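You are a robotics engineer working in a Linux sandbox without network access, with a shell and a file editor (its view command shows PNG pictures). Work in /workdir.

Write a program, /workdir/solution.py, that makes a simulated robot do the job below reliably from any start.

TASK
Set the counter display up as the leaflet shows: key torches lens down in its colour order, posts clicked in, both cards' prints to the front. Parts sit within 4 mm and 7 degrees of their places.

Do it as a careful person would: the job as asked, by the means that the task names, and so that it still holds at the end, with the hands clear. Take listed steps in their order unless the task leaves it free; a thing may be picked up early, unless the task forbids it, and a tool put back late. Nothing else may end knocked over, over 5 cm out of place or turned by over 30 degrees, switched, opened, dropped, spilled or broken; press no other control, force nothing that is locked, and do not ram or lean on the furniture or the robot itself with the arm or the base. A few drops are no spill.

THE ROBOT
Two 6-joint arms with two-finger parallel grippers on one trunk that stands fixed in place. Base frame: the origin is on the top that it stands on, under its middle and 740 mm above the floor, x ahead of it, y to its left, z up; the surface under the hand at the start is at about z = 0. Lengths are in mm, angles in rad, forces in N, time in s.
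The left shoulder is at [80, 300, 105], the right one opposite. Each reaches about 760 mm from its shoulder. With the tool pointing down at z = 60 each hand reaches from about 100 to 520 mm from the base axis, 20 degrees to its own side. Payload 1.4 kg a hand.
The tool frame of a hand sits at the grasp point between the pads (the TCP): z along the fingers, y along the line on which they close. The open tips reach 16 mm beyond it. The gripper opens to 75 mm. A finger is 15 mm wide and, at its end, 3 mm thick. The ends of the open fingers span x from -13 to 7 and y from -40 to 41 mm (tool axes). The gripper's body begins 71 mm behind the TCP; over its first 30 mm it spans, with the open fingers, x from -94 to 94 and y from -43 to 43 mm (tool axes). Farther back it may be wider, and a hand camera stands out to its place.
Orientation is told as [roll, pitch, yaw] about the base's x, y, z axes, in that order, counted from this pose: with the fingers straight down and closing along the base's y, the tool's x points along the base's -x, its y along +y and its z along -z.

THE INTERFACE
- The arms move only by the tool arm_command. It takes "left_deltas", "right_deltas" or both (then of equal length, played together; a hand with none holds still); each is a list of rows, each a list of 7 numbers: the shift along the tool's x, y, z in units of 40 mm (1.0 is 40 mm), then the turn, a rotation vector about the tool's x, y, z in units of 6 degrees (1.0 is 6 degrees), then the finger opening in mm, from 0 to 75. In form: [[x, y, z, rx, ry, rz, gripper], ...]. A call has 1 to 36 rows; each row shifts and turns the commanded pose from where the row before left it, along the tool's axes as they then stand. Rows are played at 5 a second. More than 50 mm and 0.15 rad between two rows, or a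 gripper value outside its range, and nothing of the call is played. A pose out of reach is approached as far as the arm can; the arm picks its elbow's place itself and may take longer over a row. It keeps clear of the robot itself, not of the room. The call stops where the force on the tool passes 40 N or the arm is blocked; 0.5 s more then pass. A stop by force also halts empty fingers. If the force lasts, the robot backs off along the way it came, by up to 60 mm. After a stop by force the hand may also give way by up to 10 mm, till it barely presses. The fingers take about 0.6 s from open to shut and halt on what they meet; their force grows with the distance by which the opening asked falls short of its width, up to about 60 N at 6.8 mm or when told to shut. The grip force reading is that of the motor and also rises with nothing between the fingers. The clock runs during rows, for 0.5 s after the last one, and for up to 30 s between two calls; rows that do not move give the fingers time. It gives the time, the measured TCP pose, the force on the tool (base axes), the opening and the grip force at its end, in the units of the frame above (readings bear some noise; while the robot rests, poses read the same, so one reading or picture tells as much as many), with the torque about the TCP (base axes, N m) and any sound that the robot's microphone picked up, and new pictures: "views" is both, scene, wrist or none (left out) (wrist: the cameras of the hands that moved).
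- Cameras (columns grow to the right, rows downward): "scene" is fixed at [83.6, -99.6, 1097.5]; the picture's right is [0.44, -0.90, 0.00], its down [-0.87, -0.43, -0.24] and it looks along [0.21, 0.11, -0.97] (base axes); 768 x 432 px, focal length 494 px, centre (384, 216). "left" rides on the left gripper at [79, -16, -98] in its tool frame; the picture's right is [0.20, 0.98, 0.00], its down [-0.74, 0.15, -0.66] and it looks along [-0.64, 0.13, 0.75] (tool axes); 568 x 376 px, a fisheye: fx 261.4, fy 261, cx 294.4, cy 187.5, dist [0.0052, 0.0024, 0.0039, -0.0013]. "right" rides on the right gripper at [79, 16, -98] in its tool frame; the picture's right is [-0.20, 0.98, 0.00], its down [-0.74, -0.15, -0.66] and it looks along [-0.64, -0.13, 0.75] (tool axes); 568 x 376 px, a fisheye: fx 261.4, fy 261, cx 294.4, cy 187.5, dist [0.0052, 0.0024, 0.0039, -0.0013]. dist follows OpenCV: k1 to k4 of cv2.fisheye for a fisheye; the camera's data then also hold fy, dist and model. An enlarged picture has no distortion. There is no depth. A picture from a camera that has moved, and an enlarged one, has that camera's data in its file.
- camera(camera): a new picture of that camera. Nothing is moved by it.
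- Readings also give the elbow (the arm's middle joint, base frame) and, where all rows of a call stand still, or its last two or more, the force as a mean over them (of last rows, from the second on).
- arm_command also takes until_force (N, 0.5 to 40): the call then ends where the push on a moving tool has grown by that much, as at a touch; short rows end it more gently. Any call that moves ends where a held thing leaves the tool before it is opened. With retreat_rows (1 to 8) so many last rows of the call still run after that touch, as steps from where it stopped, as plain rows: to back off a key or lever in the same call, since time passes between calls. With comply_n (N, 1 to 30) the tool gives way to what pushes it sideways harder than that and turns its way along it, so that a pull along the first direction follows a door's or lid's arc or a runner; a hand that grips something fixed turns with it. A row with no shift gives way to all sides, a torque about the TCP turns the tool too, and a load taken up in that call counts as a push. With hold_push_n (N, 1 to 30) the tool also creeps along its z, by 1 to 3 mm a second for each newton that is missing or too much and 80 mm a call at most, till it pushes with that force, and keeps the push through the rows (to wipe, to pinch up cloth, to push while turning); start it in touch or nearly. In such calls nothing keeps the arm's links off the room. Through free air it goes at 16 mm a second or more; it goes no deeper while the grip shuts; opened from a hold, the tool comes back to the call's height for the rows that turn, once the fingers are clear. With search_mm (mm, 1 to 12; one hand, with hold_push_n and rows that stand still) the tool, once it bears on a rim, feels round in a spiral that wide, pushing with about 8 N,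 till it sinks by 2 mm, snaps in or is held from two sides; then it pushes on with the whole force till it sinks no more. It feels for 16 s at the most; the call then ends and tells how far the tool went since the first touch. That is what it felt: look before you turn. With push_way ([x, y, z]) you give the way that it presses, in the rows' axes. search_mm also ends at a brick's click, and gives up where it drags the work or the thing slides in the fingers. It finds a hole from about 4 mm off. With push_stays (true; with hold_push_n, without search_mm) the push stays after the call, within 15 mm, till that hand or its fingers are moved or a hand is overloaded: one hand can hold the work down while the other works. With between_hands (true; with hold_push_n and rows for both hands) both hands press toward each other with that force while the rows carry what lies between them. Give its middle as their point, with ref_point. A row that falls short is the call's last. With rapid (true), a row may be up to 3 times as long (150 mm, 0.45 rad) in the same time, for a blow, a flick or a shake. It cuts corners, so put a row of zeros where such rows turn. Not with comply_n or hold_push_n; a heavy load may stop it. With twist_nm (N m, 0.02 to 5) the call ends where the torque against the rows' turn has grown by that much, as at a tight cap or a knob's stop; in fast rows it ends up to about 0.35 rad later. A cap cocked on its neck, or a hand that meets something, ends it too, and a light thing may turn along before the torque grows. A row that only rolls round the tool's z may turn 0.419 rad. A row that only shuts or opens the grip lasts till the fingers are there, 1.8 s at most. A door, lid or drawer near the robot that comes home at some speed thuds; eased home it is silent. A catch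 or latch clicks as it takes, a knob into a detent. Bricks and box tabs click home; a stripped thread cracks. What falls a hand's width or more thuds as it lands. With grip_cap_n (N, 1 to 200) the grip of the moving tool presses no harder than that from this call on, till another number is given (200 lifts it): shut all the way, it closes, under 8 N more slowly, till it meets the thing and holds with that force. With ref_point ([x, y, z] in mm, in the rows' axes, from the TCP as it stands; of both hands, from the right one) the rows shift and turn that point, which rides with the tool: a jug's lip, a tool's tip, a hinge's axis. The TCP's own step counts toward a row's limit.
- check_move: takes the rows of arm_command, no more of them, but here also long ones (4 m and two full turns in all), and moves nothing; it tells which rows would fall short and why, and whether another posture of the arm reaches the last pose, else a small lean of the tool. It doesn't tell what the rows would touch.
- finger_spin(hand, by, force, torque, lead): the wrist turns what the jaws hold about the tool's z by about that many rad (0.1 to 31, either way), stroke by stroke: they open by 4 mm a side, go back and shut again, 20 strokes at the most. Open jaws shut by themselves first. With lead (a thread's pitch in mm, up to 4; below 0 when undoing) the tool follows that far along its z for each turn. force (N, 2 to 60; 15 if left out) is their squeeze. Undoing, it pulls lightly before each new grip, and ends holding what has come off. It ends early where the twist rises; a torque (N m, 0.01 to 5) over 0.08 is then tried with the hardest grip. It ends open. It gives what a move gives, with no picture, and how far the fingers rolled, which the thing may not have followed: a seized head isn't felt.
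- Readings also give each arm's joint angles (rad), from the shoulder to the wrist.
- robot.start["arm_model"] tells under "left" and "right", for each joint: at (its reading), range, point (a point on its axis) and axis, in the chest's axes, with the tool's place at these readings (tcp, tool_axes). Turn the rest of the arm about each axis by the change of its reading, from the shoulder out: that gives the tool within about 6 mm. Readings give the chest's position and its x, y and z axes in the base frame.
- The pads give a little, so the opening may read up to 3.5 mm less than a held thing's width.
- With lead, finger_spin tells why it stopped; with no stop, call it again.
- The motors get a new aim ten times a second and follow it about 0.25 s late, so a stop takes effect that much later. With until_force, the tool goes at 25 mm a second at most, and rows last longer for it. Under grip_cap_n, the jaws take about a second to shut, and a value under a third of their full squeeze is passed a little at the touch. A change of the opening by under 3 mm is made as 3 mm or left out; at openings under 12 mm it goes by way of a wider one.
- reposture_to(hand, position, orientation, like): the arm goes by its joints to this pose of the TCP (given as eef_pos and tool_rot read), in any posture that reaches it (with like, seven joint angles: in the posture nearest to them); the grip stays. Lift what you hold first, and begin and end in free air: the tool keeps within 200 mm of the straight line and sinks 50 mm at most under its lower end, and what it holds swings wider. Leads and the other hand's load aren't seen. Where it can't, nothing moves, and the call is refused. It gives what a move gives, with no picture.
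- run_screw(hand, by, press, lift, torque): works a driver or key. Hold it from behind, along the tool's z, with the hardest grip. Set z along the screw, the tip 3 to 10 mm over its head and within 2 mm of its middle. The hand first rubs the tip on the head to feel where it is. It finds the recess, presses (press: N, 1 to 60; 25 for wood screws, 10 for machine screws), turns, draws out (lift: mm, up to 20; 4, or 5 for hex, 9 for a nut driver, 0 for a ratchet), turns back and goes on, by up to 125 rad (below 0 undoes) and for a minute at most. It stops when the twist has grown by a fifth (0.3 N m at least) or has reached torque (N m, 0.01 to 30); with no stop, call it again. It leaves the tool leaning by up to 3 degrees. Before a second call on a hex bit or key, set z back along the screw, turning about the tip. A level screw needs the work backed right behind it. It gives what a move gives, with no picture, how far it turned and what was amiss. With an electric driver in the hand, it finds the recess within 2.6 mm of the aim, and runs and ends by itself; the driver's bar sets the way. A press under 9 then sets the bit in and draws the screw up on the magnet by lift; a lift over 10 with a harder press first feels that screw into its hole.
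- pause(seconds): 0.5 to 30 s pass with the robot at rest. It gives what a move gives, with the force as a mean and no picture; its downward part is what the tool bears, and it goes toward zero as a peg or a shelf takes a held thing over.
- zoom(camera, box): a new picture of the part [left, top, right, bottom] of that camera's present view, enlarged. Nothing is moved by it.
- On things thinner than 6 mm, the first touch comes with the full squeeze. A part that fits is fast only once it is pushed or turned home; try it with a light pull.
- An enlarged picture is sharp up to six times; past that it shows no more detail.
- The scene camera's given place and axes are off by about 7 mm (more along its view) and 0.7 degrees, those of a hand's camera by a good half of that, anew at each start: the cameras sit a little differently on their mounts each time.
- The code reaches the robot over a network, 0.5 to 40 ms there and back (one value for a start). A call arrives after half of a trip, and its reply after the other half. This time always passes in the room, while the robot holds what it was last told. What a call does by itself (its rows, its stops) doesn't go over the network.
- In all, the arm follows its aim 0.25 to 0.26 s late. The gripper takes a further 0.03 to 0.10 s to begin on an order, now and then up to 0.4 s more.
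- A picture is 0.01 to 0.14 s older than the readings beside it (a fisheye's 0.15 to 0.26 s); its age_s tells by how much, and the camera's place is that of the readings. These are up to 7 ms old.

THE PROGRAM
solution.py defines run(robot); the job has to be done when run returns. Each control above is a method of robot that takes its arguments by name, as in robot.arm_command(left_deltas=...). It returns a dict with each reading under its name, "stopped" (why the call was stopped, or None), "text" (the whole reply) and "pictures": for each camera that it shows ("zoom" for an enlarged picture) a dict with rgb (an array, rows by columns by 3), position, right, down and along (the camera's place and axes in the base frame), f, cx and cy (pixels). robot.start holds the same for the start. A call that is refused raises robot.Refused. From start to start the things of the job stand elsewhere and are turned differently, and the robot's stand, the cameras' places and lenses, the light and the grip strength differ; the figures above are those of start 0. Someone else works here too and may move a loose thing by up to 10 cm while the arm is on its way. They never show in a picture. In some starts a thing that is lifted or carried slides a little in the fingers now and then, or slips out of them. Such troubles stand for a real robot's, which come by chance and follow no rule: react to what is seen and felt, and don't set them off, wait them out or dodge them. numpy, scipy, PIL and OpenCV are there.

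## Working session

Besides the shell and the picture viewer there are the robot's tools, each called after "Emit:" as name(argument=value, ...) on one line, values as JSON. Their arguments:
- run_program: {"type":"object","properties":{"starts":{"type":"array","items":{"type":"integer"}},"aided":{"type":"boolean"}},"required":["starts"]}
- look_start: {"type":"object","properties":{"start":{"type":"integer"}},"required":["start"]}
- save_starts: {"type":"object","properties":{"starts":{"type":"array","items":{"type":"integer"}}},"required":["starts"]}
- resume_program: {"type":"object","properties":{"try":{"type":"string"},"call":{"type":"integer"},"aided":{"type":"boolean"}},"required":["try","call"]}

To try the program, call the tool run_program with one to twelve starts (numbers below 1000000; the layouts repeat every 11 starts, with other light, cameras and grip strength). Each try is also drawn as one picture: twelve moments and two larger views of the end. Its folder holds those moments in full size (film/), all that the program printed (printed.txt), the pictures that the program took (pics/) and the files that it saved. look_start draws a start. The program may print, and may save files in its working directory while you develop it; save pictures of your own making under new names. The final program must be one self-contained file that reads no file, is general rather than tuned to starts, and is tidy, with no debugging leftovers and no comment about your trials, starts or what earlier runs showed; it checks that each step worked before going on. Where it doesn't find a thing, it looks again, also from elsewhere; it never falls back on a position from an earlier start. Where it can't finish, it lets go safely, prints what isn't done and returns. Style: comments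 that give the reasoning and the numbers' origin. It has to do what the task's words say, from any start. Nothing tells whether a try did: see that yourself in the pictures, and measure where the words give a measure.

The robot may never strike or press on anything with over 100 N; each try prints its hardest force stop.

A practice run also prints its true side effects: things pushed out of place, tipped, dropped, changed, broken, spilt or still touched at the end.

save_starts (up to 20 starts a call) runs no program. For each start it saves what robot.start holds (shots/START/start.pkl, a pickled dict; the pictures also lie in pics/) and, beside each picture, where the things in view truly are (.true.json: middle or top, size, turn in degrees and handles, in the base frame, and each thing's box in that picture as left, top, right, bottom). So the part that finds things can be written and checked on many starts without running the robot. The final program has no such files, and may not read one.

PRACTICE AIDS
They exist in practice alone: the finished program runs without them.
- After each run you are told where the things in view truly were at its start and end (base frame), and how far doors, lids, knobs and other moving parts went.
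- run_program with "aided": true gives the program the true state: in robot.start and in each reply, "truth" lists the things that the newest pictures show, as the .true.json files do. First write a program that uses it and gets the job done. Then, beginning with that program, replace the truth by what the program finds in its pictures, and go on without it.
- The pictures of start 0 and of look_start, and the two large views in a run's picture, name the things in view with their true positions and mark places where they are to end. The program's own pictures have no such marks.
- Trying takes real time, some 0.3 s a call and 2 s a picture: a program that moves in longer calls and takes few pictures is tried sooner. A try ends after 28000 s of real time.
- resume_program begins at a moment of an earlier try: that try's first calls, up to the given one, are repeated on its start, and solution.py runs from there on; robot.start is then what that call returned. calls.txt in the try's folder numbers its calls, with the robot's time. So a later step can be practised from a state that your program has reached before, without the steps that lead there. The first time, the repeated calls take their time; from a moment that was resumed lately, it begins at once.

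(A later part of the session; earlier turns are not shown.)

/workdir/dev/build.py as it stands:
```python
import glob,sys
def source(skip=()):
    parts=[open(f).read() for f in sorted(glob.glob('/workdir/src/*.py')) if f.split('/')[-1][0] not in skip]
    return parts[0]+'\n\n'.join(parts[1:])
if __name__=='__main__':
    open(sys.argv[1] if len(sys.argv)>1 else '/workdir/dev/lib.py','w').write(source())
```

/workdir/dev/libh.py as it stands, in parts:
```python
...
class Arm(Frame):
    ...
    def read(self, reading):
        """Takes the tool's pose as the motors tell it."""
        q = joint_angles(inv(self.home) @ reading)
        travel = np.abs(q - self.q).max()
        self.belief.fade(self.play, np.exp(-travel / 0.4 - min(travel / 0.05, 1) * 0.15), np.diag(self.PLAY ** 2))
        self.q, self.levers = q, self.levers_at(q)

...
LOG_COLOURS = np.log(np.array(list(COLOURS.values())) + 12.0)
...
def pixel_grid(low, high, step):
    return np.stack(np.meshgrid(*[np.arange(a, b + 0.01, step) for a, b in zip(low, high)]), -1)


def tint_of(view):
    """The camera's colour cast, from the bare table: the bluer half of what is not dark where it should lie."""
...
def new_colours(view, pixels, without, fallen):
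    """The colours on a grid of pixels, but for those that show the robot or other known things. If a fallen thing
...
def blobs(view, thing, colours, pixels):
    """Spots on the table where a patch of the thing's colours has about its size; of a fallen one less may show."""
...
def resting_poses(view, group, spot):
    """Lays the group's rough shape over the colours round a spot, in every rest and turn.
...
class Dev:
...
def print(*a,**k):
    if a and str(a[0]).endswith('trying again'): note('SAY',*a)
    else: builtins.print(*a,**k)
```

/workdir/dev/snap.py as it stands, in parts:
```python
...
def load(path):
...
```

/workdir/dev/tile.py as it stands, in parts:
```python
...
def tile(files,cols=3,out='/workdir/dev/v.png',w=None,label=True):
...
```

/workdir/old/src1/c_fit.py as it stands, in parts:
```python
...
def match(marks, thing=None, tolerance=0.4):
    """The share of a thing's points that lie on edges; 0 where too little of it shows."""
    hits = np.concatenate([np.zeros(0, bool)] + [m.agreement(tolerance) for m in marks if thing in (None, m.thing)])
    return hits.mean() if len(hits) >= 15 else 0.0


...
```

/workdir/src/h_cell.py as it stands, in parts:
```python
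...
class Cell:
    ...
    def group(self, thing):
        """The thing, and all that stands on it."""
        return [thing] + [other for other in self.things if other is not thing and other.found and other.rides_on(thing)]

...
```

```bash
cd /workdir; ls runs/042_start164/pics | tr '\n' ' ' | cut -c1-900; cat dev/tile.py; cat dev/x_all.py
```

```text
000_left.json 000_left.png 000_right.json 000_right.png 000_scene.json 000_scene.png 003_zoom.json 003_zoom.png 008_zoom.json 008_zoom.png 013_zoom.json 013_zoom.png 014_zoom.json 014_zoom.png 016_zoom.json 016_zoom.png 017_zoom.json 017_zoom.png 018_zoom.json 018_zoom.png 019_zoom.json 019_zoom.png 020_zoom.json 020_zoom.png 021_zoom.json 021_zoom.png 022_zoom.json 022_zoom.png 023_zoom.json 023_zoom.png 026_zoom.json 026_zoom.png 027_zoom.json 027_zoom.png 028_zoom.json 028_zoom.png 030_zoom.json 030_zoom.png 031_zoom.json 031_zoom.png 034_zoom.json 034_zoom.png 035_zoom.json 035_zoom.png 036_zoom.json 036_zoom.png 037_zoom.json 037_zoom.png 039_zoom.json 039_zoom.png 040_zoom.json 040_zoom.png 043_zoom.json 043_zoom.png 044_zoom.json 044_zoom.png 045_zoom.json 045_zoom.png 046_zoom.json 046_zoom.png 047_zoom.json 047_zoom.png 048_zoom.json 048_zoom.png 049_zoom.json 049_zoom.png 050_z
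import sys,cv2,numpy as np
def tile(files,cols=3,out='/workdir/dev/v.png',w=None,label=True):
    ims=[cv2.imread(f) if isinstance(f,str) else f for f in files]
    if w: ims=[cv2.resize(i,(w,int(i.shape[0]*w/i.shape[1])),interpolation=cv2.INTER_AREA if w<i.shape[1] else cv2.INTER_CUBIC) for i in ims]
    W=max(i.shape[1] for i in ims);H=max(i.shape[0] for i in ims)
    rows=(len(ims)+cols-1)//cols
    M=np.zeros((rows*H,cols*W,3),np.uint8)
    for k,i in enumerate(ims):
        y,x=k//cols*H,k%cols*W
        M[y:y+i.shape[0],x:x+i.shape[1]]=i
        if label and isinstance(files[k],str): cv2.putText(M,files[k].split('/')[-1][:-4],(x+4,y+16),0,.5,(0,0,255),1)
    cv2.imwrite(out,M)
if __name__=='__main__':
    tile(sys.argv[3:],int(sys.argv[1]),w=int(sys.argv[2]))
_run=run
_init=Job.__init__
def _job_init(s,r): _init(s,r);Dev.cell=s
Job.__init__=_job_init
traced(Job,['survey','read_leaflet','place_base','complete','draw_rack_near','return_rack','withdraw']);traced(Worker,['look_over','put_all_down']);traced(Cell,['lose'])
def dump():
    for t in Dev.cell.things: note(t.name,t.known,brief(t.pose),versus(t))
_pb=Job.place_base
def _place_base(s):
    note(s.order);dump();save();note('STATE',Dev.calls);_pb(s);save();note('STATE',Dev.calls)
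Job.place_base=_place_base
def run(robot):
    w=Wrapped(robot)
    try:
        if RESUME:
            c=restore(w,RESUME)
            if not any(t.seat and t.parent is not c.rack for t in c.things) and not any(h.held for h in c.hands.values()): c.place_base()
            for k in STAGES: c.fill(*c.places[k])
            if STAGES[-1]==15: c.complete(c.places);c.return_rack();c.withdraw();print(c.undone(c.places))
        else: _run(w)
    except Exception: note(traceback.format_exc());print('exception')
    finally:
        dump();save('end')
        c=Dev.cell
        print('real %.0f s;'%(time.time()-Dev.t0),'misses',' '.join('%.1f/%.0f'%(s.miss(p)[0],s.miss(p)[1]/DEG) for s,ps in c.places for p in ps if p.seat is s))
```

View /workdir/runs/042_start164/film.png

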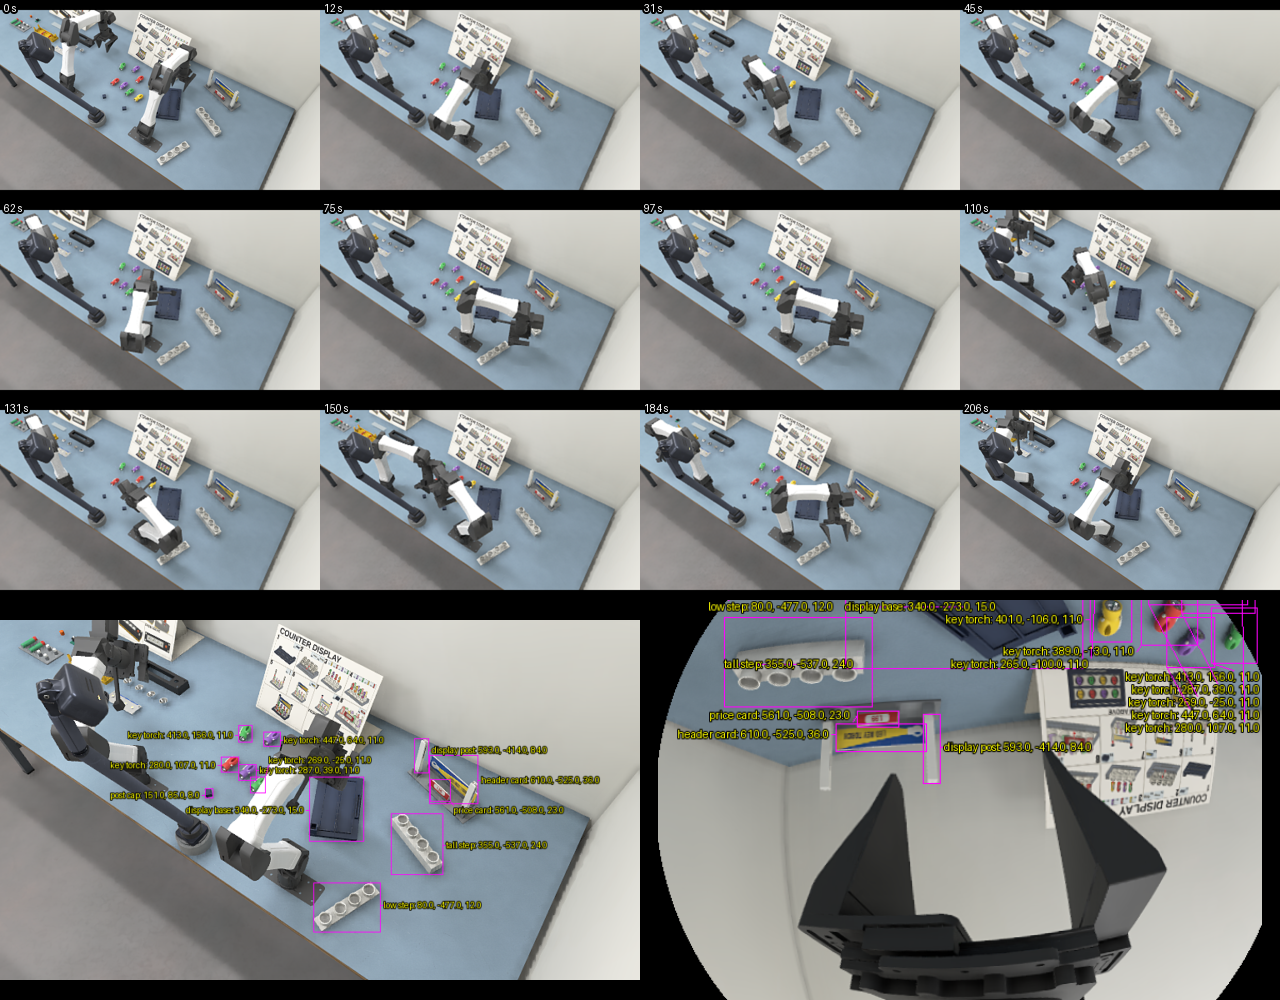

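```bash
cd /workdir; ls dev; cat dev/mk.py; cat dev/x_survey.py 2>/dev/null
```

```text
__pycache__
build.py
dsum.py
ed.py
err0.pkl
ex.py
fake.py
h1.py
hooks.py
id1.py
id2.py
id3.py
id4.py
id5.py
id6.py
id7.py
id8.py
k0.py
kin.py
lib.py
libh.py
m0.png
m1.png
mk.py
mkd.py
montage.py
near.py
par.py
r2.py
rect.py
snap.py
st.py
sum.py
tile.py
torch-17.pkl
torch.pkl
torch17.pkl
v-17.png
v.jpg
v.png
v1.png
v17.png
world.py
x_all.py
x_drop.py
x_press.py
x_self.py
x_survey.py
"""python3 dev/mk.py STAGES [RESUME]: writes solution.py = sources + hooks + dev/x_all.py"""
import sys;sys.path.insert(0,'/workdir/dev')
from build import source
s=source();open('/workdir/dev/lib.py','w').write(s)
h=open('/workdir/dev/hooks.py').read()
open('/workdir/dev/libh.py','w').write(s+'\n\n'+h)
a=sys.argv[1:]
head='STAGES=list(%s)\nRESUME=%r\n'%(a[0] if a else 'range(16)','/workdir/runs/%s/state/%s.pkl'%(a[1],a[2]) if len(a)>1 else None)
open('/workdir/solution.py','w').write(s+'\n\n'+h+'\n\n'+head+open('/workdir/dev/x_all.py').read())
Dev.seen=[]
_wg=Wrapped.__getattr__
def _keep(s,name):
    f=_wg(s,name)
    def g(**k):
        r=f(**k)
        for t in r.get('truth') or []:
            Dev.seen=[o for o in Dev.seen if o['name']!=t['name'] or norm(np.subtract(o['centre'],t['centre']))>10]+[t]
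        return r
    return g
Wrapped.__getattr__=_keep
def _work(s):
    s.survey();n=Dev.n;s.read_leaflet();Dev.truth=Dev.seen;bad=[]
    for t in s.things:
        if t.parent is None:
            name='key torch' if 'torch' in t.name else TRUE.get(t.name,t.name);c=[norm(x['centre']-t.centre) for x in Dev.seen if x['name']==name]
            if c and min(c)>12: bad.append((t.name,round(min(c))))
    print('views',n,'bad',bad,''.join(c[0] for c in s.order))
Job.work=_work
Job.undone=lambda s,p:[]
```

```bash
cd /workdir; cat > dev/mks.sh <<'E'
#!/bin/sh
# survey-only build
cd /workdir; python3 dev/mk.py; cat dev/x_survey.py >> solution.py; echo "LIMIT=1200" >> solution.py; python3 -c "import runpy;runpy.run_path('solution.py')"
E
chmod +x dev/mks.sh; dev/mks.sh
```

```text
(no output)
```

Emit:
run_program(starts=[164,29], aided=true)

```text
start 164: the program ran to its end; ended at 162 s after 122 calls; force stops 0; side effects: none; picture: runs/043_start164/film.png
truly, at the start (base frame, mm): display base middle [340.0, -273.0, 15.0], turned 27.0 degrees; low step middle [80.0, -477.0, 12.0], turned 159.0 degrees; key torch middle [389.0, -13.0, 11.0], turned 79.0 degrees; key torch middle [265.0, -100.0, 11.0], turned 69.0 degrees; key torch middle [413.0, 156.0, 11.0], turned 100.0 degrees; key torch middle [287.0, 39.0, 11.0], turned 77.0 degrees; tall step middle [355.0, -537.0, 24.0], turned -116.0 degrees; key torch middle [269.0, -25.0, 11.0], turned 73.0 degrees; key torch middle [447.0, 64.0, 11.0], turned 77.0 degrees; key torch middle [280.0, 107.0, 11.0], turned 77.0 degrees; key torch middle [401.0, -106.0, 11.0], turned 89.0 degrees; post cap middle [151.0, 85.0, 8.0], turned 50.0 degrees; post cap middle [153.0, -76.0, 8.0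], turned 133.0 degrees; header card middle [610.0, -525.0, 36.0], turned -109.0 degrees; price card middle [561.0, -508.0, 23.0], turned -109.0 degrees; display post middle [593.0, -414.0, 84.0], turned -109.0 degrees
truly, at the end (base frame, mm): display base middle [340.0, -273.0, 15.0], turned 27.0 degrees; low step middle [80.0, -477.0, 12.0], turned 159.0 degrees; key torch middle [389.0, -13.0, 11.0], turned 79.0 degrees; key torch middle [265.0, -100.0, 11.0], turned 69.0 degrees; key torch middle [413.0, 156.0, 11.0], turned 100.0 degrees; key torch middle [287.0, 39.0, 11.0], turned 77.0 degrees; tall step middle [355.0, -537.0, 24.0], turned -116.0 degrees; key torch middle [269.0, -25.0, 11.0], turned 73.0 degrees; key torch middle [447.0, 64.0, 11.0], turned 77.0 degrees; key torch middle [280.0, 107.0, 11.0], turned 77.0 degrees; key torch middle [401.0, -106.0, 11.0], turned 89.0 degrees; post cap middle [151.0, 85.0, 8.0], turned 50.0 degrees; header card middle [610.0, -525.0, 36.0], turned -109.0 degrees; price card middle [561.0, -508.0, 23.0], turned -109.0 degrees; display post middle [593.0, -414.0, 84.0], turned -109.0 degrees; display post middle [529.0, -603.0, 84.0], turned -109.0 degrees
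views 84 bad [] gpryrygp
The display is set up.
real 150 s; misses

start 29: the program ran to its end; ended at 93 s after 81 calls; force stops 0; side effects: none; picture: runs/043_start29/film.png
truly, at the start (base frame, mm): display base middle [270.0, -238.0, 15.0], turned -92.0 degrees; low step middle [29.0, -484.0, 12.0], turned -54.0 degrees; key torch middle [421.0, -8.0, 11.0], turned 89.0 degrees; key torch middle [123.0, -103.0, 11.0], turned 96.0 degrees; key torch middle [422.0, 186.0, 11.0], turned 89.0 degrees; key torch middle [127.0, 22.0, 11.0], turned 112.0 degrees; tall step middle [275.0, -489.0, 24.0], turned -68.0 degrees; key torch middle [240.0, 1.0, 11.0], turned 89.0 degrees; key torch middle [328.0, 139.0, 11.0], turned 46.0 degrees; key torch middle [165.0, 196.0, 11.0], turned 96.0 degrees; key torch middle [327.0, -55.0, 11.0], turned 54.0 degrees; post cap middle [437.0, 74.0, 8.0], turned 68.0 degrees; post cap middle [451.0, -163.0, 8.0], turned 35.0 degrees; header card middle [480.0, -438.0, 36.0], turned -116.0 degrees; price card middle [433.0, -415.0, 23.0], turned -116.0 degrees; display post middle [478.0, -326.0, 84.0], turned -116.0 degrees
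truly, at the end (base frame, mm): display base middle [270.0, -238.0, 15.0], turned -92.0 degrees; low step middle [29.0, -484.0, 12.0], turned -54.0 degrees; key torch middle [421.0, -8.0, 11.0], turned 89.0 degrees; key torch middle [123.0, -103.0, 11.0], turned 96.0 degrees; key torch middle [422.0, 186.0, 11.0], turned 89.0 degrees; key torch middle [127.0, 22.0, 11.0], turned 112.0 degrees; tall step middle [275.0, -489.0, 24.0], turned -68.0 degrees; key torch middle [240.0, 1.0, 11.0], turned 89.0 degrees; key torch middle [328.0, 139.0, 11.0], turned 46.0 degrees; key torch middle [165.0, 196.0, 11.0], turned 96.0 degrees; key torch middle [327.0, -55.0, 11.0], turned 54.0 degrees; post cap middle [437.0, 74.0, 8.0], turned 68.0 degrees; post cap middle [451.0, -163.0, 8.0], turned 35.0 degrees; header card middle [480.0, -438.0, 36.0], turned -116.0 degrees; price card middle [434.0, -415.0, 23.0], turned -116.0 degrees; display post middle [478.0, -326.0, 84.0], turned -116.0 degrees
views 51 bad [] gpryrygp
The display is set up.
real 88 s; misses
```

```bash
cd /workdir; grep -n " rec \|TROUBLE\|SAY" runs/043_start164/log.txt | cut -c1-170 | head -50; grep -n "rec .* leaflet" runs/043_start29/log.txt | cut -c1-170
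```

```text
8:[4 c12 13s]   rec scene leaflet [540. -90.  37.] True match 0.83 colour 0.51 (525 15 -0 | 0 -0 -94)
9:[5 c13 14s]   rec scene cap [149. -69.   8.] True match 0.89 colour 0.96 (153 -69 -0 | -0 -0 133)
10:[6 c14 15s]   rec scene cap [147.  92.   8.] True match 0.93 colour 0.97 (153 90 -0 | 0 -0 50)
11:[7 c15 16s]   rec scene base [ 337. -263.   15.] True match 0.86 colour 0.98 (341 -269 0 | -0 -0 27)
12:[8 c16 17s]   rec scene red torch [277. 115.  11.] True match 0.98 colour 0.71 (250 112 13 | 101 -75 77)
13:[9 c17 18s]   rec scene yellow torch [400. -98.  11.] True match 0.97 colour 0.85 (372 -108 13 | 101 -75 89)
14:[10 c18 19s]   rec scene yellow torch [ 613. -554.   11.] False  
15:[14 c23 28s]   rec scene purple torch [447.  65.  11.] True match 0.96 colour 0.68 (416 69 13 | 101 -75 78)
16:[15 c24 29s]   rec scene yellow torch [ 621. -557.   11.] False  
17:[19 c29 40s]   rec right tall step [ 359. -530.   24.] True match 0.92 colour 0.96 (348 -539 -0 | -0 0 64)
18:[20 c30 42s]   rec right yellow torch [ 651. -577.   11.] False  
19:[21 c31 43s]   rec right low step [  92. -463.   12.] True match 0.92 colour 0.93 (74 -477 0 | 0 0 159)
20:[22 c32 45s]   rec right red torch [ 596. -494.   11.] False  
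21:[23 c33 47s]   rec right red torch [ 572. -547.   11.] False  
22:[25 c36 51s]   rec scene purple torch [289.  42.  11.] True match 0.97 colour 0.82 (257 44 13 | 101 -75 77)
23:[26 c37 52s]   rec scene green torch [268. -22.  11.] True match 0.97 colour 0.82 (239 -17 13 | 101 -75 73)
24:[27 c38 53s]   rec scene red torch [391.  -8.  11.] True match 0.97 colour 0.75 (359 -8 13 | 101 -75 79)
25:[28 c39 53s]   rec scene green torch [413. 160.  11.] True match 0.98 colour 0.73 (385 150 13 | 101 -75 101)
26:[29 c40 55s]   rec scene yellow torch [ 621. -558.   11.] False  
29:[35 c47 63s]   rec right yellow torch [262. -97.  11.] True match 0.97 colour 0.66 (231 -92 13 | 101 -75 69)
41:[60 c86 115s]   rec left rack [ 583. -513.   13.] True match 0.73 colour 0.60 (558 -509 0 | -0 0 -109)
9:[5 c12 16s]   rec scene leaflet [ 537. -124.   37.] True match 0.87 colour 0.52 (499 -30 0 | -0 0 -90)
```

```bash
cd /workdir; cat > tmp/t12.py <<'E'
import sys;sys.path.insert(0,'dev')
from snap import *
Dev.quiet=True
run='043_start164';ims=[]
for n in (3,11,18):
    c,v=load('runs/%s/snap/%03d.pkl'%(run,n));t=[t for t in c.things if t.name=='rack'][0]
    v.tint=tint_of(v) if tint_of(v) is not None else v.tint
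    px=pixel_grid((0,0),v.size-1,2);col=new_colours(v,px,(),False)
    pal=np.uint8(np.clip(np.vstack([np.exp(LOG_COLOURS),[255,0,255]]),0,255))
    sp=blobs(v,t,col,px)
    print(n,Dev.cam,v.tint,[(s.round(),round(resting_poses(v,c.group(t),s)[0][0],2)) for s in sp], 'true spot: %.2f'%resting_poses(v,c.group(t),np.array([585,-516,13.]))[0][0])
    ims+= [Dev.picture['rgb'][:,:,::-1].copy(),cv2.resize(pal[col],tuple(v.size),interpolation=0)[:,:,::-1].copy()]
from tile import tile
tile(ims,2,w=640)
E
python3 tmp/t12.py
```

```text
3 scene [0.1  0.11 0.12] [(array([ 353., -532.,   13.]), np.float64(-0.09)), (array([  72., -470.,   13.]), np.float64(-0.18))] true spot: 0.50
11 scene [0.04 0.04 0.06] [(array([ 359., -536.,   13.]), np.float64(-0.02)), (array([ 635., -195.,   13.]), np.float64(0.07))] true spot: 0.22
18 right [-0.05 -0.04 -0.01] [(array([ 369., -526.,   13.]), np.float64(0.07)), (array([ 114., -466.,   13.]), np.float64(0.01))] true spot: 0.40
```

View /workdir/dev/v.png

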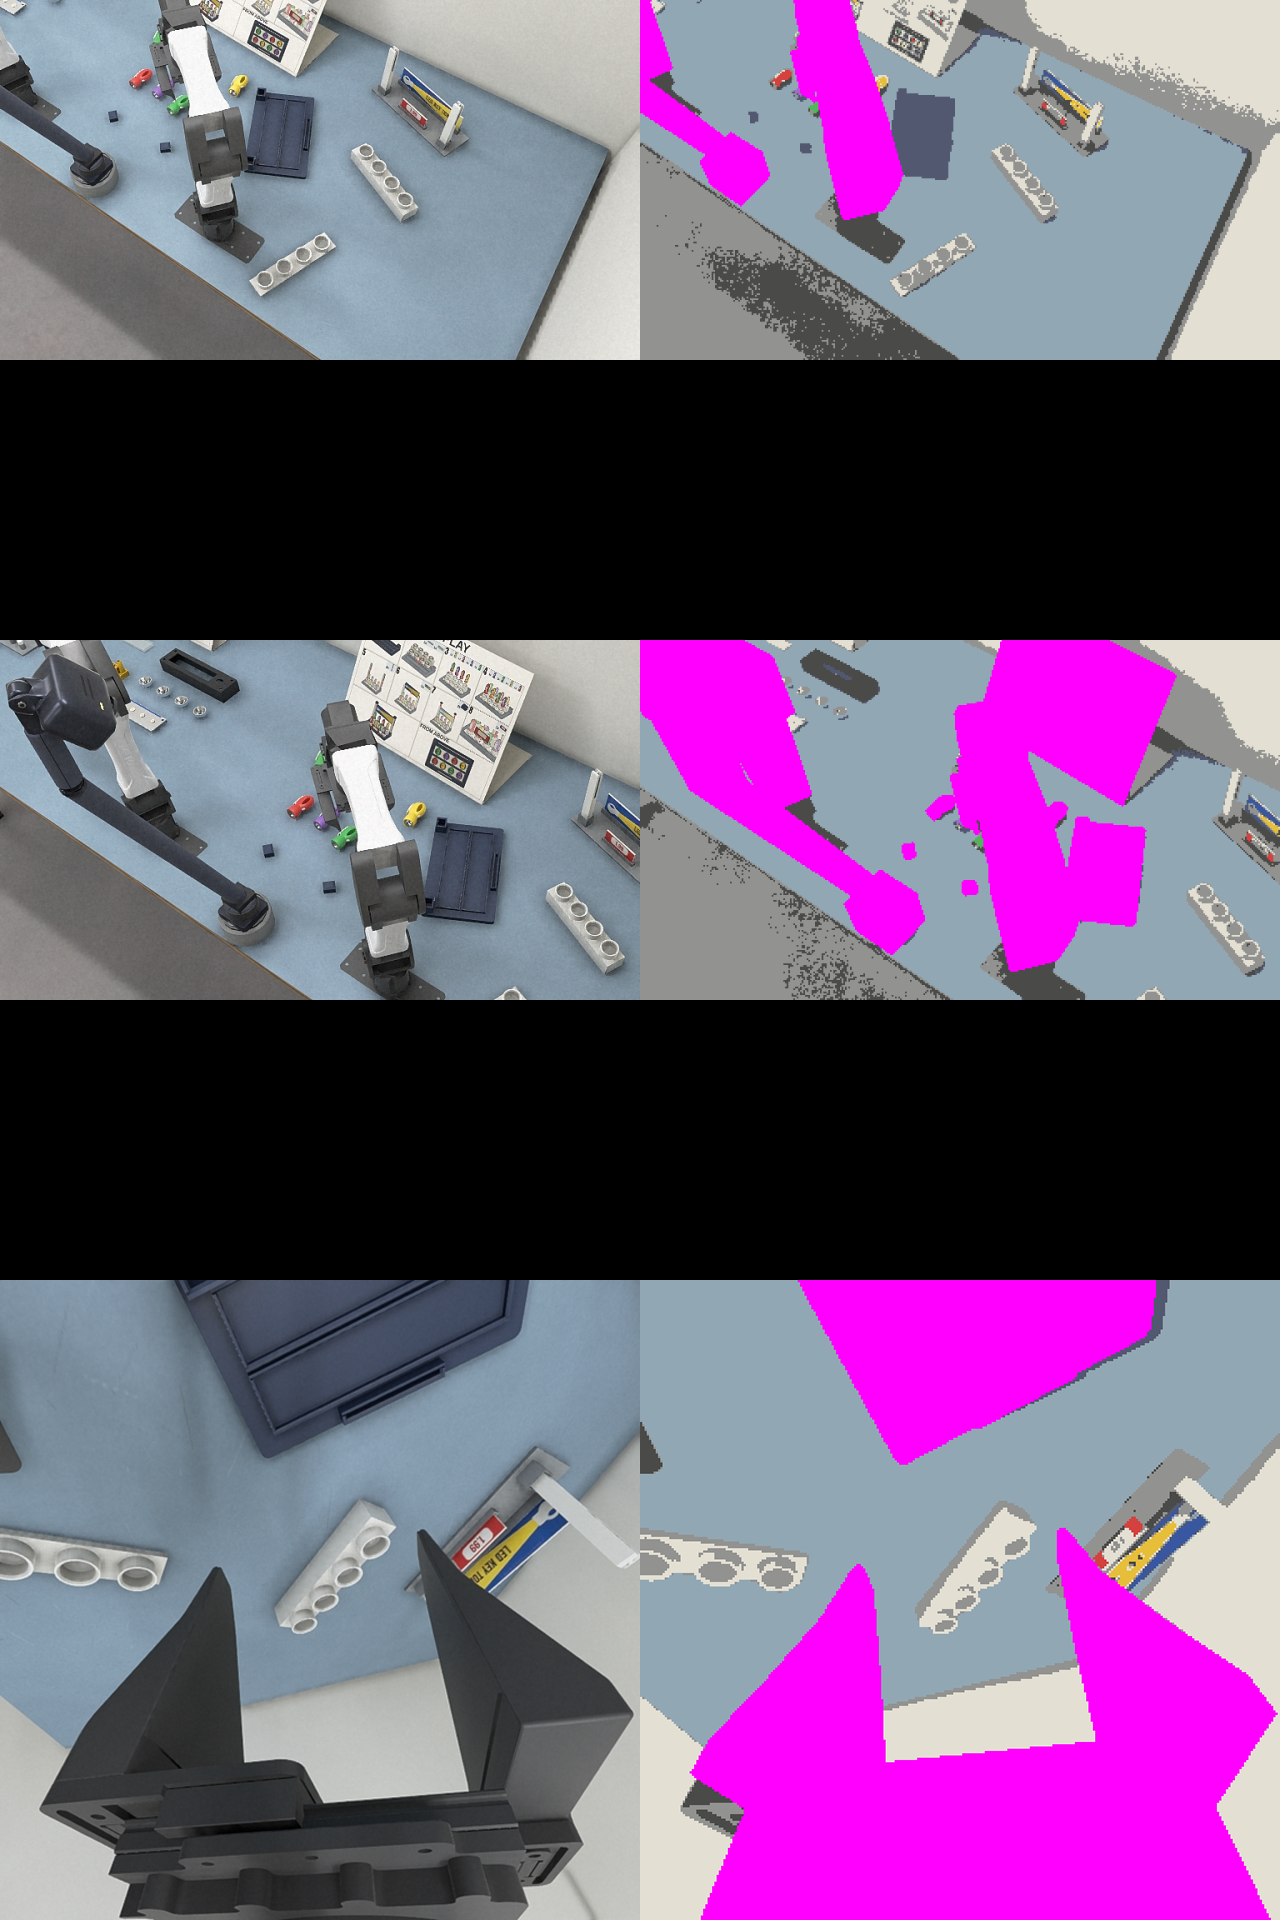

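```bash
cd /workdir; cat > tmp/late.py <<'E'
import glob,re,sys,collections
rows=collections.defaultdict(list)
for run in sys.argv[1:]:
  for d in glob.glob('runs/%s_start*'%run):
    k=int(d.split('start')[-1])
    try: L=open(d+'/log.txt').read().split('\n')
    except FileNotFoundError: continue
    last=[];end=None
    for l in L:
        m=re.match(r'\[(\d+) .*rec (\w+) (.*?) \[.*\] True',l)
        if m: last.append((int(m[1]),m[2][0],m[3]))
        if '> read_leaflet' in l or 'survey TROUBLE' in l: end=int(l[1:].split()[0]);break
    if end: rows[k%11].append((last[-1][0],last[-1][1],last[-1][2].split()[0],k,end))
for lay in sorted(rows): print(lay,' '.join('%d%s:%s(%d)'%r[:4] for r in sorted(rows[lay])))
E
python3 tmp/late.py 036 037 038 039 040 041
```

```text
0 27s:tall(11) 27s:tall(143) 29s:tall(132) 31r:tall(22) 34l:tall(0) 35l:tall(121)
1 25s:low(1) 25s:tall(12) 26s:tall(122) 27s:tall(23) 27s:tall(133) 35r:tall(144)
2 25r:low(134) 32r:low(123) 33r:tall(24) 39s:low(13) 40r:cap(2) 70r:low(145)
3 26s:low(124) 26s:tall(3) 26s:tall(25) 26s:tall(146) 31l:tall(135) 58s:tall(14)
4 26r:low(147) 27l:low(4) 32r:low(26) 32s:tall(125) 47l:cap(136)
5 25r:low(159) 26r:low(16) 30r:low(148) 31r:green(126) 32r:low(27) 34l:low(137) 36s:low(5)
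6 25r:low(17) 25r:low(149) 31l:green(127) 31l:purple(6) 31r:red(138) 34l:low(28)
7 24s:tall(29) 25r:low(128) 33l:red(150) 36l:green(139) 36r:red(7) 43r:red(18)
8 31r:low(140) 34r:low(151) 36s:leaflet(30) 40l:yellow(8) 44l:low(129)
9 35s:low(130) 37r:cap(141) 42s:green(9) 43s:low(152) 45l:cap(31)
10 26r:low(142) 32s:low(10) 40r:cap(131) 42r:cap(21) 80r:low(32) 97l:yellow(153)
```

```bash
cd /workdir && ls && ls src dev keep && wc -l src/*.py && cat src/f_find.py
```

```text
dev
keep
log.txt
look
old
pics
runs
shots
solution.py
src
src_w6
src_w7
start0
tmp
dev:
__pycache__
build.py
dsum.py
ed.py
err0.pkl
ex.py
fake.py
h1.py
hooks.py
id1.py
id2.py
id3.py
id4.py
id5.py
id6.py
id7.py
id8.py
k0.py
kin.py
lib.py
libh.py
m0.png
m1.png
mk.py
mkd.py
mks.sh
montage.py
near.py
par.py
r2.py
rect.py
snap.py
st.py
sum.py
tile.py
torch-17.pkl
torch.pkl
torch17.pkl
v-17.png
v.jpg
v.png
v1.png
v17.png
world.py
x_all.py
x_drop.py
x_press.py
x_self.py
x_survey.py

keep:
clean_w16a.py
src_w10a
src_w11a
src_w12a
src_w13a
src_w14a
src_w14b
src_w15a
src_w15b
src_w16a

src:
_head.py
a_geom.py
b_belief.py
c_arm.py
d_parts.py
e_fit.py
f_find.py
g_hand.py
h_cell.py
i_plan.py
j_skill.py
k_job.py
    12 src/_head.py
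   184 src/a_geom.py
   112 src/b_belief.py
   203 src/c_arm.py
   278 src/d_parts.py
   303 src/e_fit.py
   234 src/f_find.py
   256 src/g_hand.py
   326 src/h_cell.py
   192 src/i_plan.py
   466 src/j_skill.py
   220 src/k_job.py
  2786 total
# ----------------------------------------------------------------------------
# Finding things by their colours
# ----------------------------------------------------------------------------
def likeness():
    """How well a colour that is seen (column) bears out the one expected (row); the last is "hidden"."""
    table = np.pad(2 * np.eye(len(NAMES), dtype=np.float32) - 1, (0, 1))
    for a, b, worth in (("white", "grey", 0.9), ("navy", "black", 0.5), ("navy", "blue", 0.3), ("grey", "black", -0.3)):
        table[NAMES.index(a), NAMES.index(b)] = table[NAMES.index(b), NAMES.index(a)] = worth
    # Purple in the shade reads as navy, and a gloss on any colour as white or as the table's.
    table[NAMES.index("purple"), NAMES.index("navy")] = 0.3
    table[[NAMES.index(name) for name in TORCH_COLOURS], NAMES.index("white")] = 0
    # "print" stands for a busy drawing, which may show any colour but the table's.
    table[NAMES.index("print"), 1:-1] = 0.6
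    table[NAMES.index("print"), [NAMES.index("navy"), NAMES.index("black")]] = 0
    return table


LIKENESS, HIDDEN = likeness(), len(NAMES)
# Where the job's things may lie: between the table's edge and the back wall, and within the arms' reach.
TABLE_TOP = np.array([(-50, -750), (670, 800)])
STEPS = (LOW_STEP, TALL_STEP)
PLAIN = (RACK, BASE, *STEPS)
# The leaflet's drawing is not known exactly enough to calibrate a camera by it; so it counts as good to 2 or 3 mm.
LEAFLET_TRUST = 0.002
# Among the many poses of a fallen thing, one may by chance get up to 1.05 for its edges and half its colours.
BEYOND_CHANCE = 1.15


def on_table_top(points):
    return ((points[..., :2] > TABLE_TOP[0]) & (points[..., :2] < TABLE_TOP[1])).all(-1)


def pixel_grid(low, high, step):
    return np.stack(np.meshgrid(*[np.arange(a, b + 0.01, step) for a, b in zip(low, high)]), -1)


def tint_of(view):
    """The camera's colour cast, from the bare table: the bluer half of what is not dark where it should lie."""
    pixels = pixel_grid((2, 2), view.size - 3, 6).reshape(-1, 2)
    x, y, _ = view.on_level(pixels, 0).T
    bare = (view.cast(pixels, view.scene)[1] < 0) & (x > 0) & (x < 520) & (y > -450) & (y < 800)
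    if bare.sum() < 400:
        return None
    seen = view.sample(pixels[None, bare])[0]
    seen = seen[seen.mean(1) > np.percentile(seen.mean(1), 85) - 0.6]
    seen = seen[np.argsort(seen @ (-2, 1, 1))][len(seen) // 2:]
    return np.median(seen, 0) - LOG_COLOURS[0]


def colours_at(view, pixels):
    """The nearest of the known colours; light and shade change the brightness, so that counts little."""
    seen = view.sample(pixels)[..., None, :]
    off = seen - view.tint - LOG_COLOURS[:NAMES.index("print")]
    # An overexposed channel may be any amount brighter than it reads.
    off = np.where(seen > np.log(250 + 12), off.max(-1, keepdims=True), off)
    brightness = off.mean(-1, keepdims=True)
    return (((off - brightness) ** 2).sum(-1) + 0.1 * brightness[..., 0] ** 2).argmin(-1)


def new_colours(view, pixels, without, fallen):
    """The colours on a grid of pixels, but for those that show the robot or other known things. If a fallen thing
    is sought, a colour that does not belong on one of the plain low parts is kept too."""
    others = [body for body in view.scene if body not in without]
    _, owner, _, shown = view.cast(pixels.reshape(-1, 2), others)
    owner, shown, seen = owner.reshape(pixels.shape[:2]), shown.reshape(pixels.shape[:2]), colours_at(view, pixels)
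    plain = np.isin(owner, [k for k, body in enumerate(others) if fallen and isinstance(body, Thing) and body.kind in PLAIN])
    hidden = plain & (LIKENESS[shown, seen] > -0.5) | ndimage.binary_dilation(~plain & (owner >= 0)) | ~view.holds(pixels)
    return np.where(hidden, HIDDEN, seen)


def blobs(view, thing, colours, pixels):
    """Spots on the table where a patch of the thing's colours has about its size; of a fallen one less may show."""
    kind = thing.kind
    sizes = np.sort(np.ptp(kind.sketch.box, axis=0))
    height = apply(kind.rests[0], kind.sketch.centre)[2]
    spots = []
    # White may run into the wall or the leaflet, so a print is also sought by itself.
    for signs in {tuple(kind.signs), tuple(name for name in kind.signs if name not in ("white", "grey"))} - {()}:
        mask = np.isin(colours, [NAMES.index(name) for name in signs])
        labels, count = ndimage.label(ndimage.binary_closing(ndimage.uniform_filter(mask * 1.0, 3) > 0.4, iterations=2))
        for k in range(1, count + 1):
            members = pixels[labels == k]
            spot = view.on_level(members.mean(0), height)
            depth = apply(inv(view.camera.pose), spot)[2]
            area = len(members) * ((pixels[0, 1, 0] - pixels[0, 0, 0]) * depth / view.f) ** 2
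            if 0.12 - 0.06 * thing.fell < area / (sizes[1] * sizes[2]) < 3.5 and on_table_top(spot):
                spots.append((area, spot))
    return [spot for _, spot in sorted(spots, key=lambda s: -s[0])]


def resting_poses(view, group, spot):
    """Lays the group's rough shape over the colours round a spot, in every rest and turn.
    Returns (score, pose, oddness, whether it is a slant), the best first."""
    kind, to_first = group[0].kind, inv(group[0].pose)
    rests, oddness = kind.rests, kind.oddness
    if group[0].fell:
        rests, oddness = rests + kind.slants, [0.0] * len(rests) + [0.05] * len(kind.slants)
    parts = [(thing.kind.sketch, to_first @ thing.pose) for thing in group]
    radius = norm(np.vstack([apply(T, shape.box) for shape, T in parts]) - kind.sketch.centre, axis=1).max()
    middle, signs = view.pixels(spot), [NAMES.index(name) for name in kind.signs]
    step = radius * view.f / apply(inv(view.camera.pose), spot)[2] / 18
    seen = new_colours(view, pixel_grid(middle - 31 * step, middle + 31 * step, step), group, group[0].fell)
    window = pixel_grid(middle - 21 * step, middle + 21 * step, step)
    found = {}

    def lay(k, yaw):
        centre = apply(rests[k], kind.sketch.centre)
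        at = view.on_level(middle, centre[2])
        pose = on_table(*at[:2], yaw * DEG) @ shift(*-centre[:2]) @ rests[k]
        shown = view.cast(window.reshape(-1, 2), [Fixture(shape, pose @ T) for shape, T in parts])[3].reshape(window.shape[:2])
        if np.isin(shown, signs).sum() >= 10:
            # The thing's colours earn where they show, and its own colour costs just outside its outline.
            layers = [(LIKENESS[c][seen], shown == c) for c in np.unique(shown) if c]
            layers.append((-0.7 * np.isin(seen, signs), ndimage.binary_dilation(shown > 0, iterations=2) & (shown == 0)))
            score = sum(cv2.matchTemplate(np.float32(worth), np.float32(where), cv2.TM_CCORR) for worth, where in layers)
            places = view.on_level(pixel_grid(middle - 10 * step, middle + 10 * step, step).reshape(-1, 2), centre[2])
            score = np.where(on_table_top(places), score.ravel() / ((shown > 0).sum() + 5), -1)
            found[k, yaw] = (score.max() - oddness[k], moved(pose, places[score.argmax()] - at), oddness[k], k >= len(kind.rests))

    for k in range(len(rests)):
        for yaw in np.arange(*(kind.yaws if k or len(kind.twins) == 1 else (0, 180)), 20):
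            lay(k, yaw)
    # A long shape fits badly a few degrees off, so the best turns are tried more finely.
    for finer, count in ((10, 4), (5, 3)):
        for (k, yaw), by in itertools.product(sorted(found, key=lambda key: -found[key][0])[:count], (finer, -finer)):
            if (k, yaw + by) not in found:
                lay(k, yaw + by)
    return sorted([*found.values(), (-1.0, shift(*spot), 0.0, False)], key=lambda f: -f[0])


def colour_match(fit):
    """How well the colours agree where a fit has its things, from -1 to 1; less if most of them is hidden."""
    view, group = fit.view, fit.things
    fit.belief.x = fit.x.copy()
    sketches = [Fixture(thing.kind.sketch, thing.pose) for thing in group]
    uv = view.pixels(np.vstack([apply(sketch.pose, sketch.shape.box) for sketch in sketches]))
    step = np.ptp(uv, axis=0).max() / 50
    pixels = pixel_grid(uv.min(0) - 4 * step, uv.max(0) + 4 * step, step)
    shown = view.cast(pixels.reshape(-1, 2), sketches)[3].reshape(pixels.shape[:2])
    others = [body for body in view.scene if body not in group]
    foremost = view.cast(pixels.reshape(-1, 2), sketches + others)[1].reshape(shown.shape)
    seen = np.where(ndimage.binary_dilation(foremost >= len(group)) | ~view.holds(pixels), HIDDEN, colours_at(view, pixels))
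    fit.belief.x = fit.start.copy()
    spilt = np.isin(seen, [NAMES.index(name) for name in group[0].kind.signs]) & ndimage.binary_dilation(shown > 0, iterations=3)
    spilt &= ~ndimage.binary_dilation(shown > 0)
    inside = (shown > 0) & (seen != HIDDEN)
    return (LIKENESS[shown, seen][inside].sum() - 0.7 * spilt.sum()) / max(inside.sum(), 0.7 * (shown > 0).sum(), 1)


def propped(view, kind, pose, slope, reach):
    """Where a thing that seems to lie on the table in this pose would lie on the known things within some share
    of its reach: as low as it can get by tipping up to that slope."""
    centre, rise, (low, high) = apply(pose, kind.shape.centre), 0.0, kind.shape.box[[0, -1]]
    arms = apply(pose, box(*[np.linspace(a, b, 2 + int((b - a) / 7)) for a, b in zip(low, high)])) - centre
    above = Eye(Fixture(None, shift(*centre[:2], 5000) @ turn(x=np.pi)), 5000, 0)
    for _ in range(2):
        at = view.on_level(view.pixels(centre), centre[2] + rise)
        tops = 5000 - above.cast(above.pixels(at + reach * arms), [body for body in view.scene if isinstance(body, Thing)])[0]
        # Nothing stays on top of a post.
        needed = np.where(tops < 110, np.maximum(tops, 0), 0) - np.maximum(centre[2] + arms[:, 2], 0)
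        rise, along_x, along_y = linprog((1, 0, 0), -np.c_[np.ones(len(arms)), arms[:, :2]], -needed, bounds=[(0, None)] + 2 * [(-slope, slope)]).x
    return shift(*view.on_level(view.pixels(centre), centre[2] + rise)) @ turn(np.arctan(along_y), -np.arctan(along_x)) @ shift(*-centre) @ pose


def suppose(thing, pose, askew):
    """Lets the belief hold that a thing lies somewhere about this pose."""
    slack = ASKEW if askew else spread(8, 6, 1, 3) if thing.kind is LEAFLET else NUDGED
    thing.put(pose, spread(100, 10, 15, 30) if askew else spread(100, 0.02, 0.02, 30), slack)


def trials_at(view, group, spot):
    """Fits a group in its likeliest few poses round a spot: (rank, edges met, colours met, errors, pose, askew, group)."""
    thing, belief, trials, tried = group[0], group[0].belief, [], []
    poses = resting_poses(view, group, spot)
    for score, flat, oddness, slant in poses:
        alike = [apart(flat @ twin, other)[1] < 28 * DEG for other in tried for twin in thing.kind.twins]
        if score < max(0.1 - 0.07 * thing.fell, poses[0][0] - 0.2) or any(alike) or len(tried) == 4 + 2 * thing.fell:
            continue
        tried.append(flat)
        starts = [(slant, flat)]
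        # What a fallen thing seems to lie beside, it may as well lie on with its very end.
        for reach in (0.9, 1.25) * thing.fell:
            raised = propped(view, thing.kind, flat, 0 if slant else 0.4, reach)
            if all(apart(pose, raised)[0] > 2 for _, pose in starts):
                starts.append((True, raised))
        for askew, pose in starts:
            # The edges are sought close to where the colours are, but that tells nothing yet of the camera's place.
            suppose(thing, pose, askew)
            near, across = np.zeros_like(belief.P), 2.5 + np.ptp(thing.kind.sketch.box) / 70
            ray = unit(thing.centre - view.camera.pose[:3, 3])
            about = from_axes(unit(np.cross(ray, view.camera.pose[:3, 0])), ray, thing.centre) if askew else None
            near[thing.part, thing.part] = thing.covariance(spread(across, 10, 7, 5) if askew else spread(across, 5, 1.5, 5), about)
            fit = Fit(view, group, belief.P.copy())
            worth = fit.refine(Fit(view, group, near).seek(3).x, (2.5, 1.5, 0.8)) - oddness / 2 - 0.05 * askew
            # Nothing reaches into the table. An upturned step has only its outline, which an upright one meets too.
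            worth -= 0.04 * max(0, -apply(thing.home @ from_vector(fit.x[thing.part]), thing.shape.corners)[:, 2].min() - 4)
            worth -= 0.1 * (thing.kind in STEPS and flat[2, 2] < -0.9)
            colours = colour_match(fit)
            trials.append((worth + 0.3 * colours + 0.5 * score, worth, colours, fit.x, pose, askew, group))
    thing.found = False
    return trials


def recognise(view, groups, spot, least):
    """Settles in a close view whether one of the groups lies near the spot. The belief takes it if the share of its
    edges met and half that of its colours come to the least. Tells whether the spot is still in doubt."""
    trials = [trial for group in groups for trial in trials_at(view, group, spot)]
    _, edges, colours, *best = max(trials, key=lambda trial: trial[0], default=(0, 0, 0))
    # In a clear view the right thing meets 0.65 of its edges or more, a drawing up to 0.55. A gloss may take its colours.
    if edges > 0.62 and colours > (0.1 if edges > 0.8 else 0.3) and edges + colours / 2 > least:
        x, pose, askew, group = best
        suppose(group[0], pose, askew)
        fit = Fit(view, group, group[0].belief.P)
        fit.refine(x, (0.8,))
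        fit.accept(LEAFLET_TRUST if group[0].kind is LEAFLET else 1)
        return False
    return edges > 0.55 and colours > 0.15


def colour_order(view, leaflet):
    """The torches' colours in the leaflet's panel, back row first and from the left; None if it can't be read."""
    belief, P = leaflet.belief, leaflet.belief.P.copy()
    leaflet.doubt(P, 1)
    fit = Fit(view, [leaflet], P).seek()
    if fit.match < 0.5:
        return None
    ring = np.array([level(a) for a in range(0, 360, 20)])[:, (0, 2, 1)] @ LEAFLET_LEAN[:3, :3].T
    points = LEAFLET_DISCS[:, None] + np.vstack([2.5 * ring, 4.5 * ring])
    belief.x = fit.x
    seen = colours_at(view, view.pixels(apply(leaflet.pose, points)))
    fit.accept(LEAFLET_TRUST)
    shares = np.array([(seen == NAMES.index(name)).mean(1) for name in TORCH_COLOURS])
    order = [TORCH_COLOURS[k] for k in shares.argmax(0)]
    return order if shares.max(0).min() > 0.25 and sorted(order) == sorted(2 * TORCH_COLOURS) else None
```

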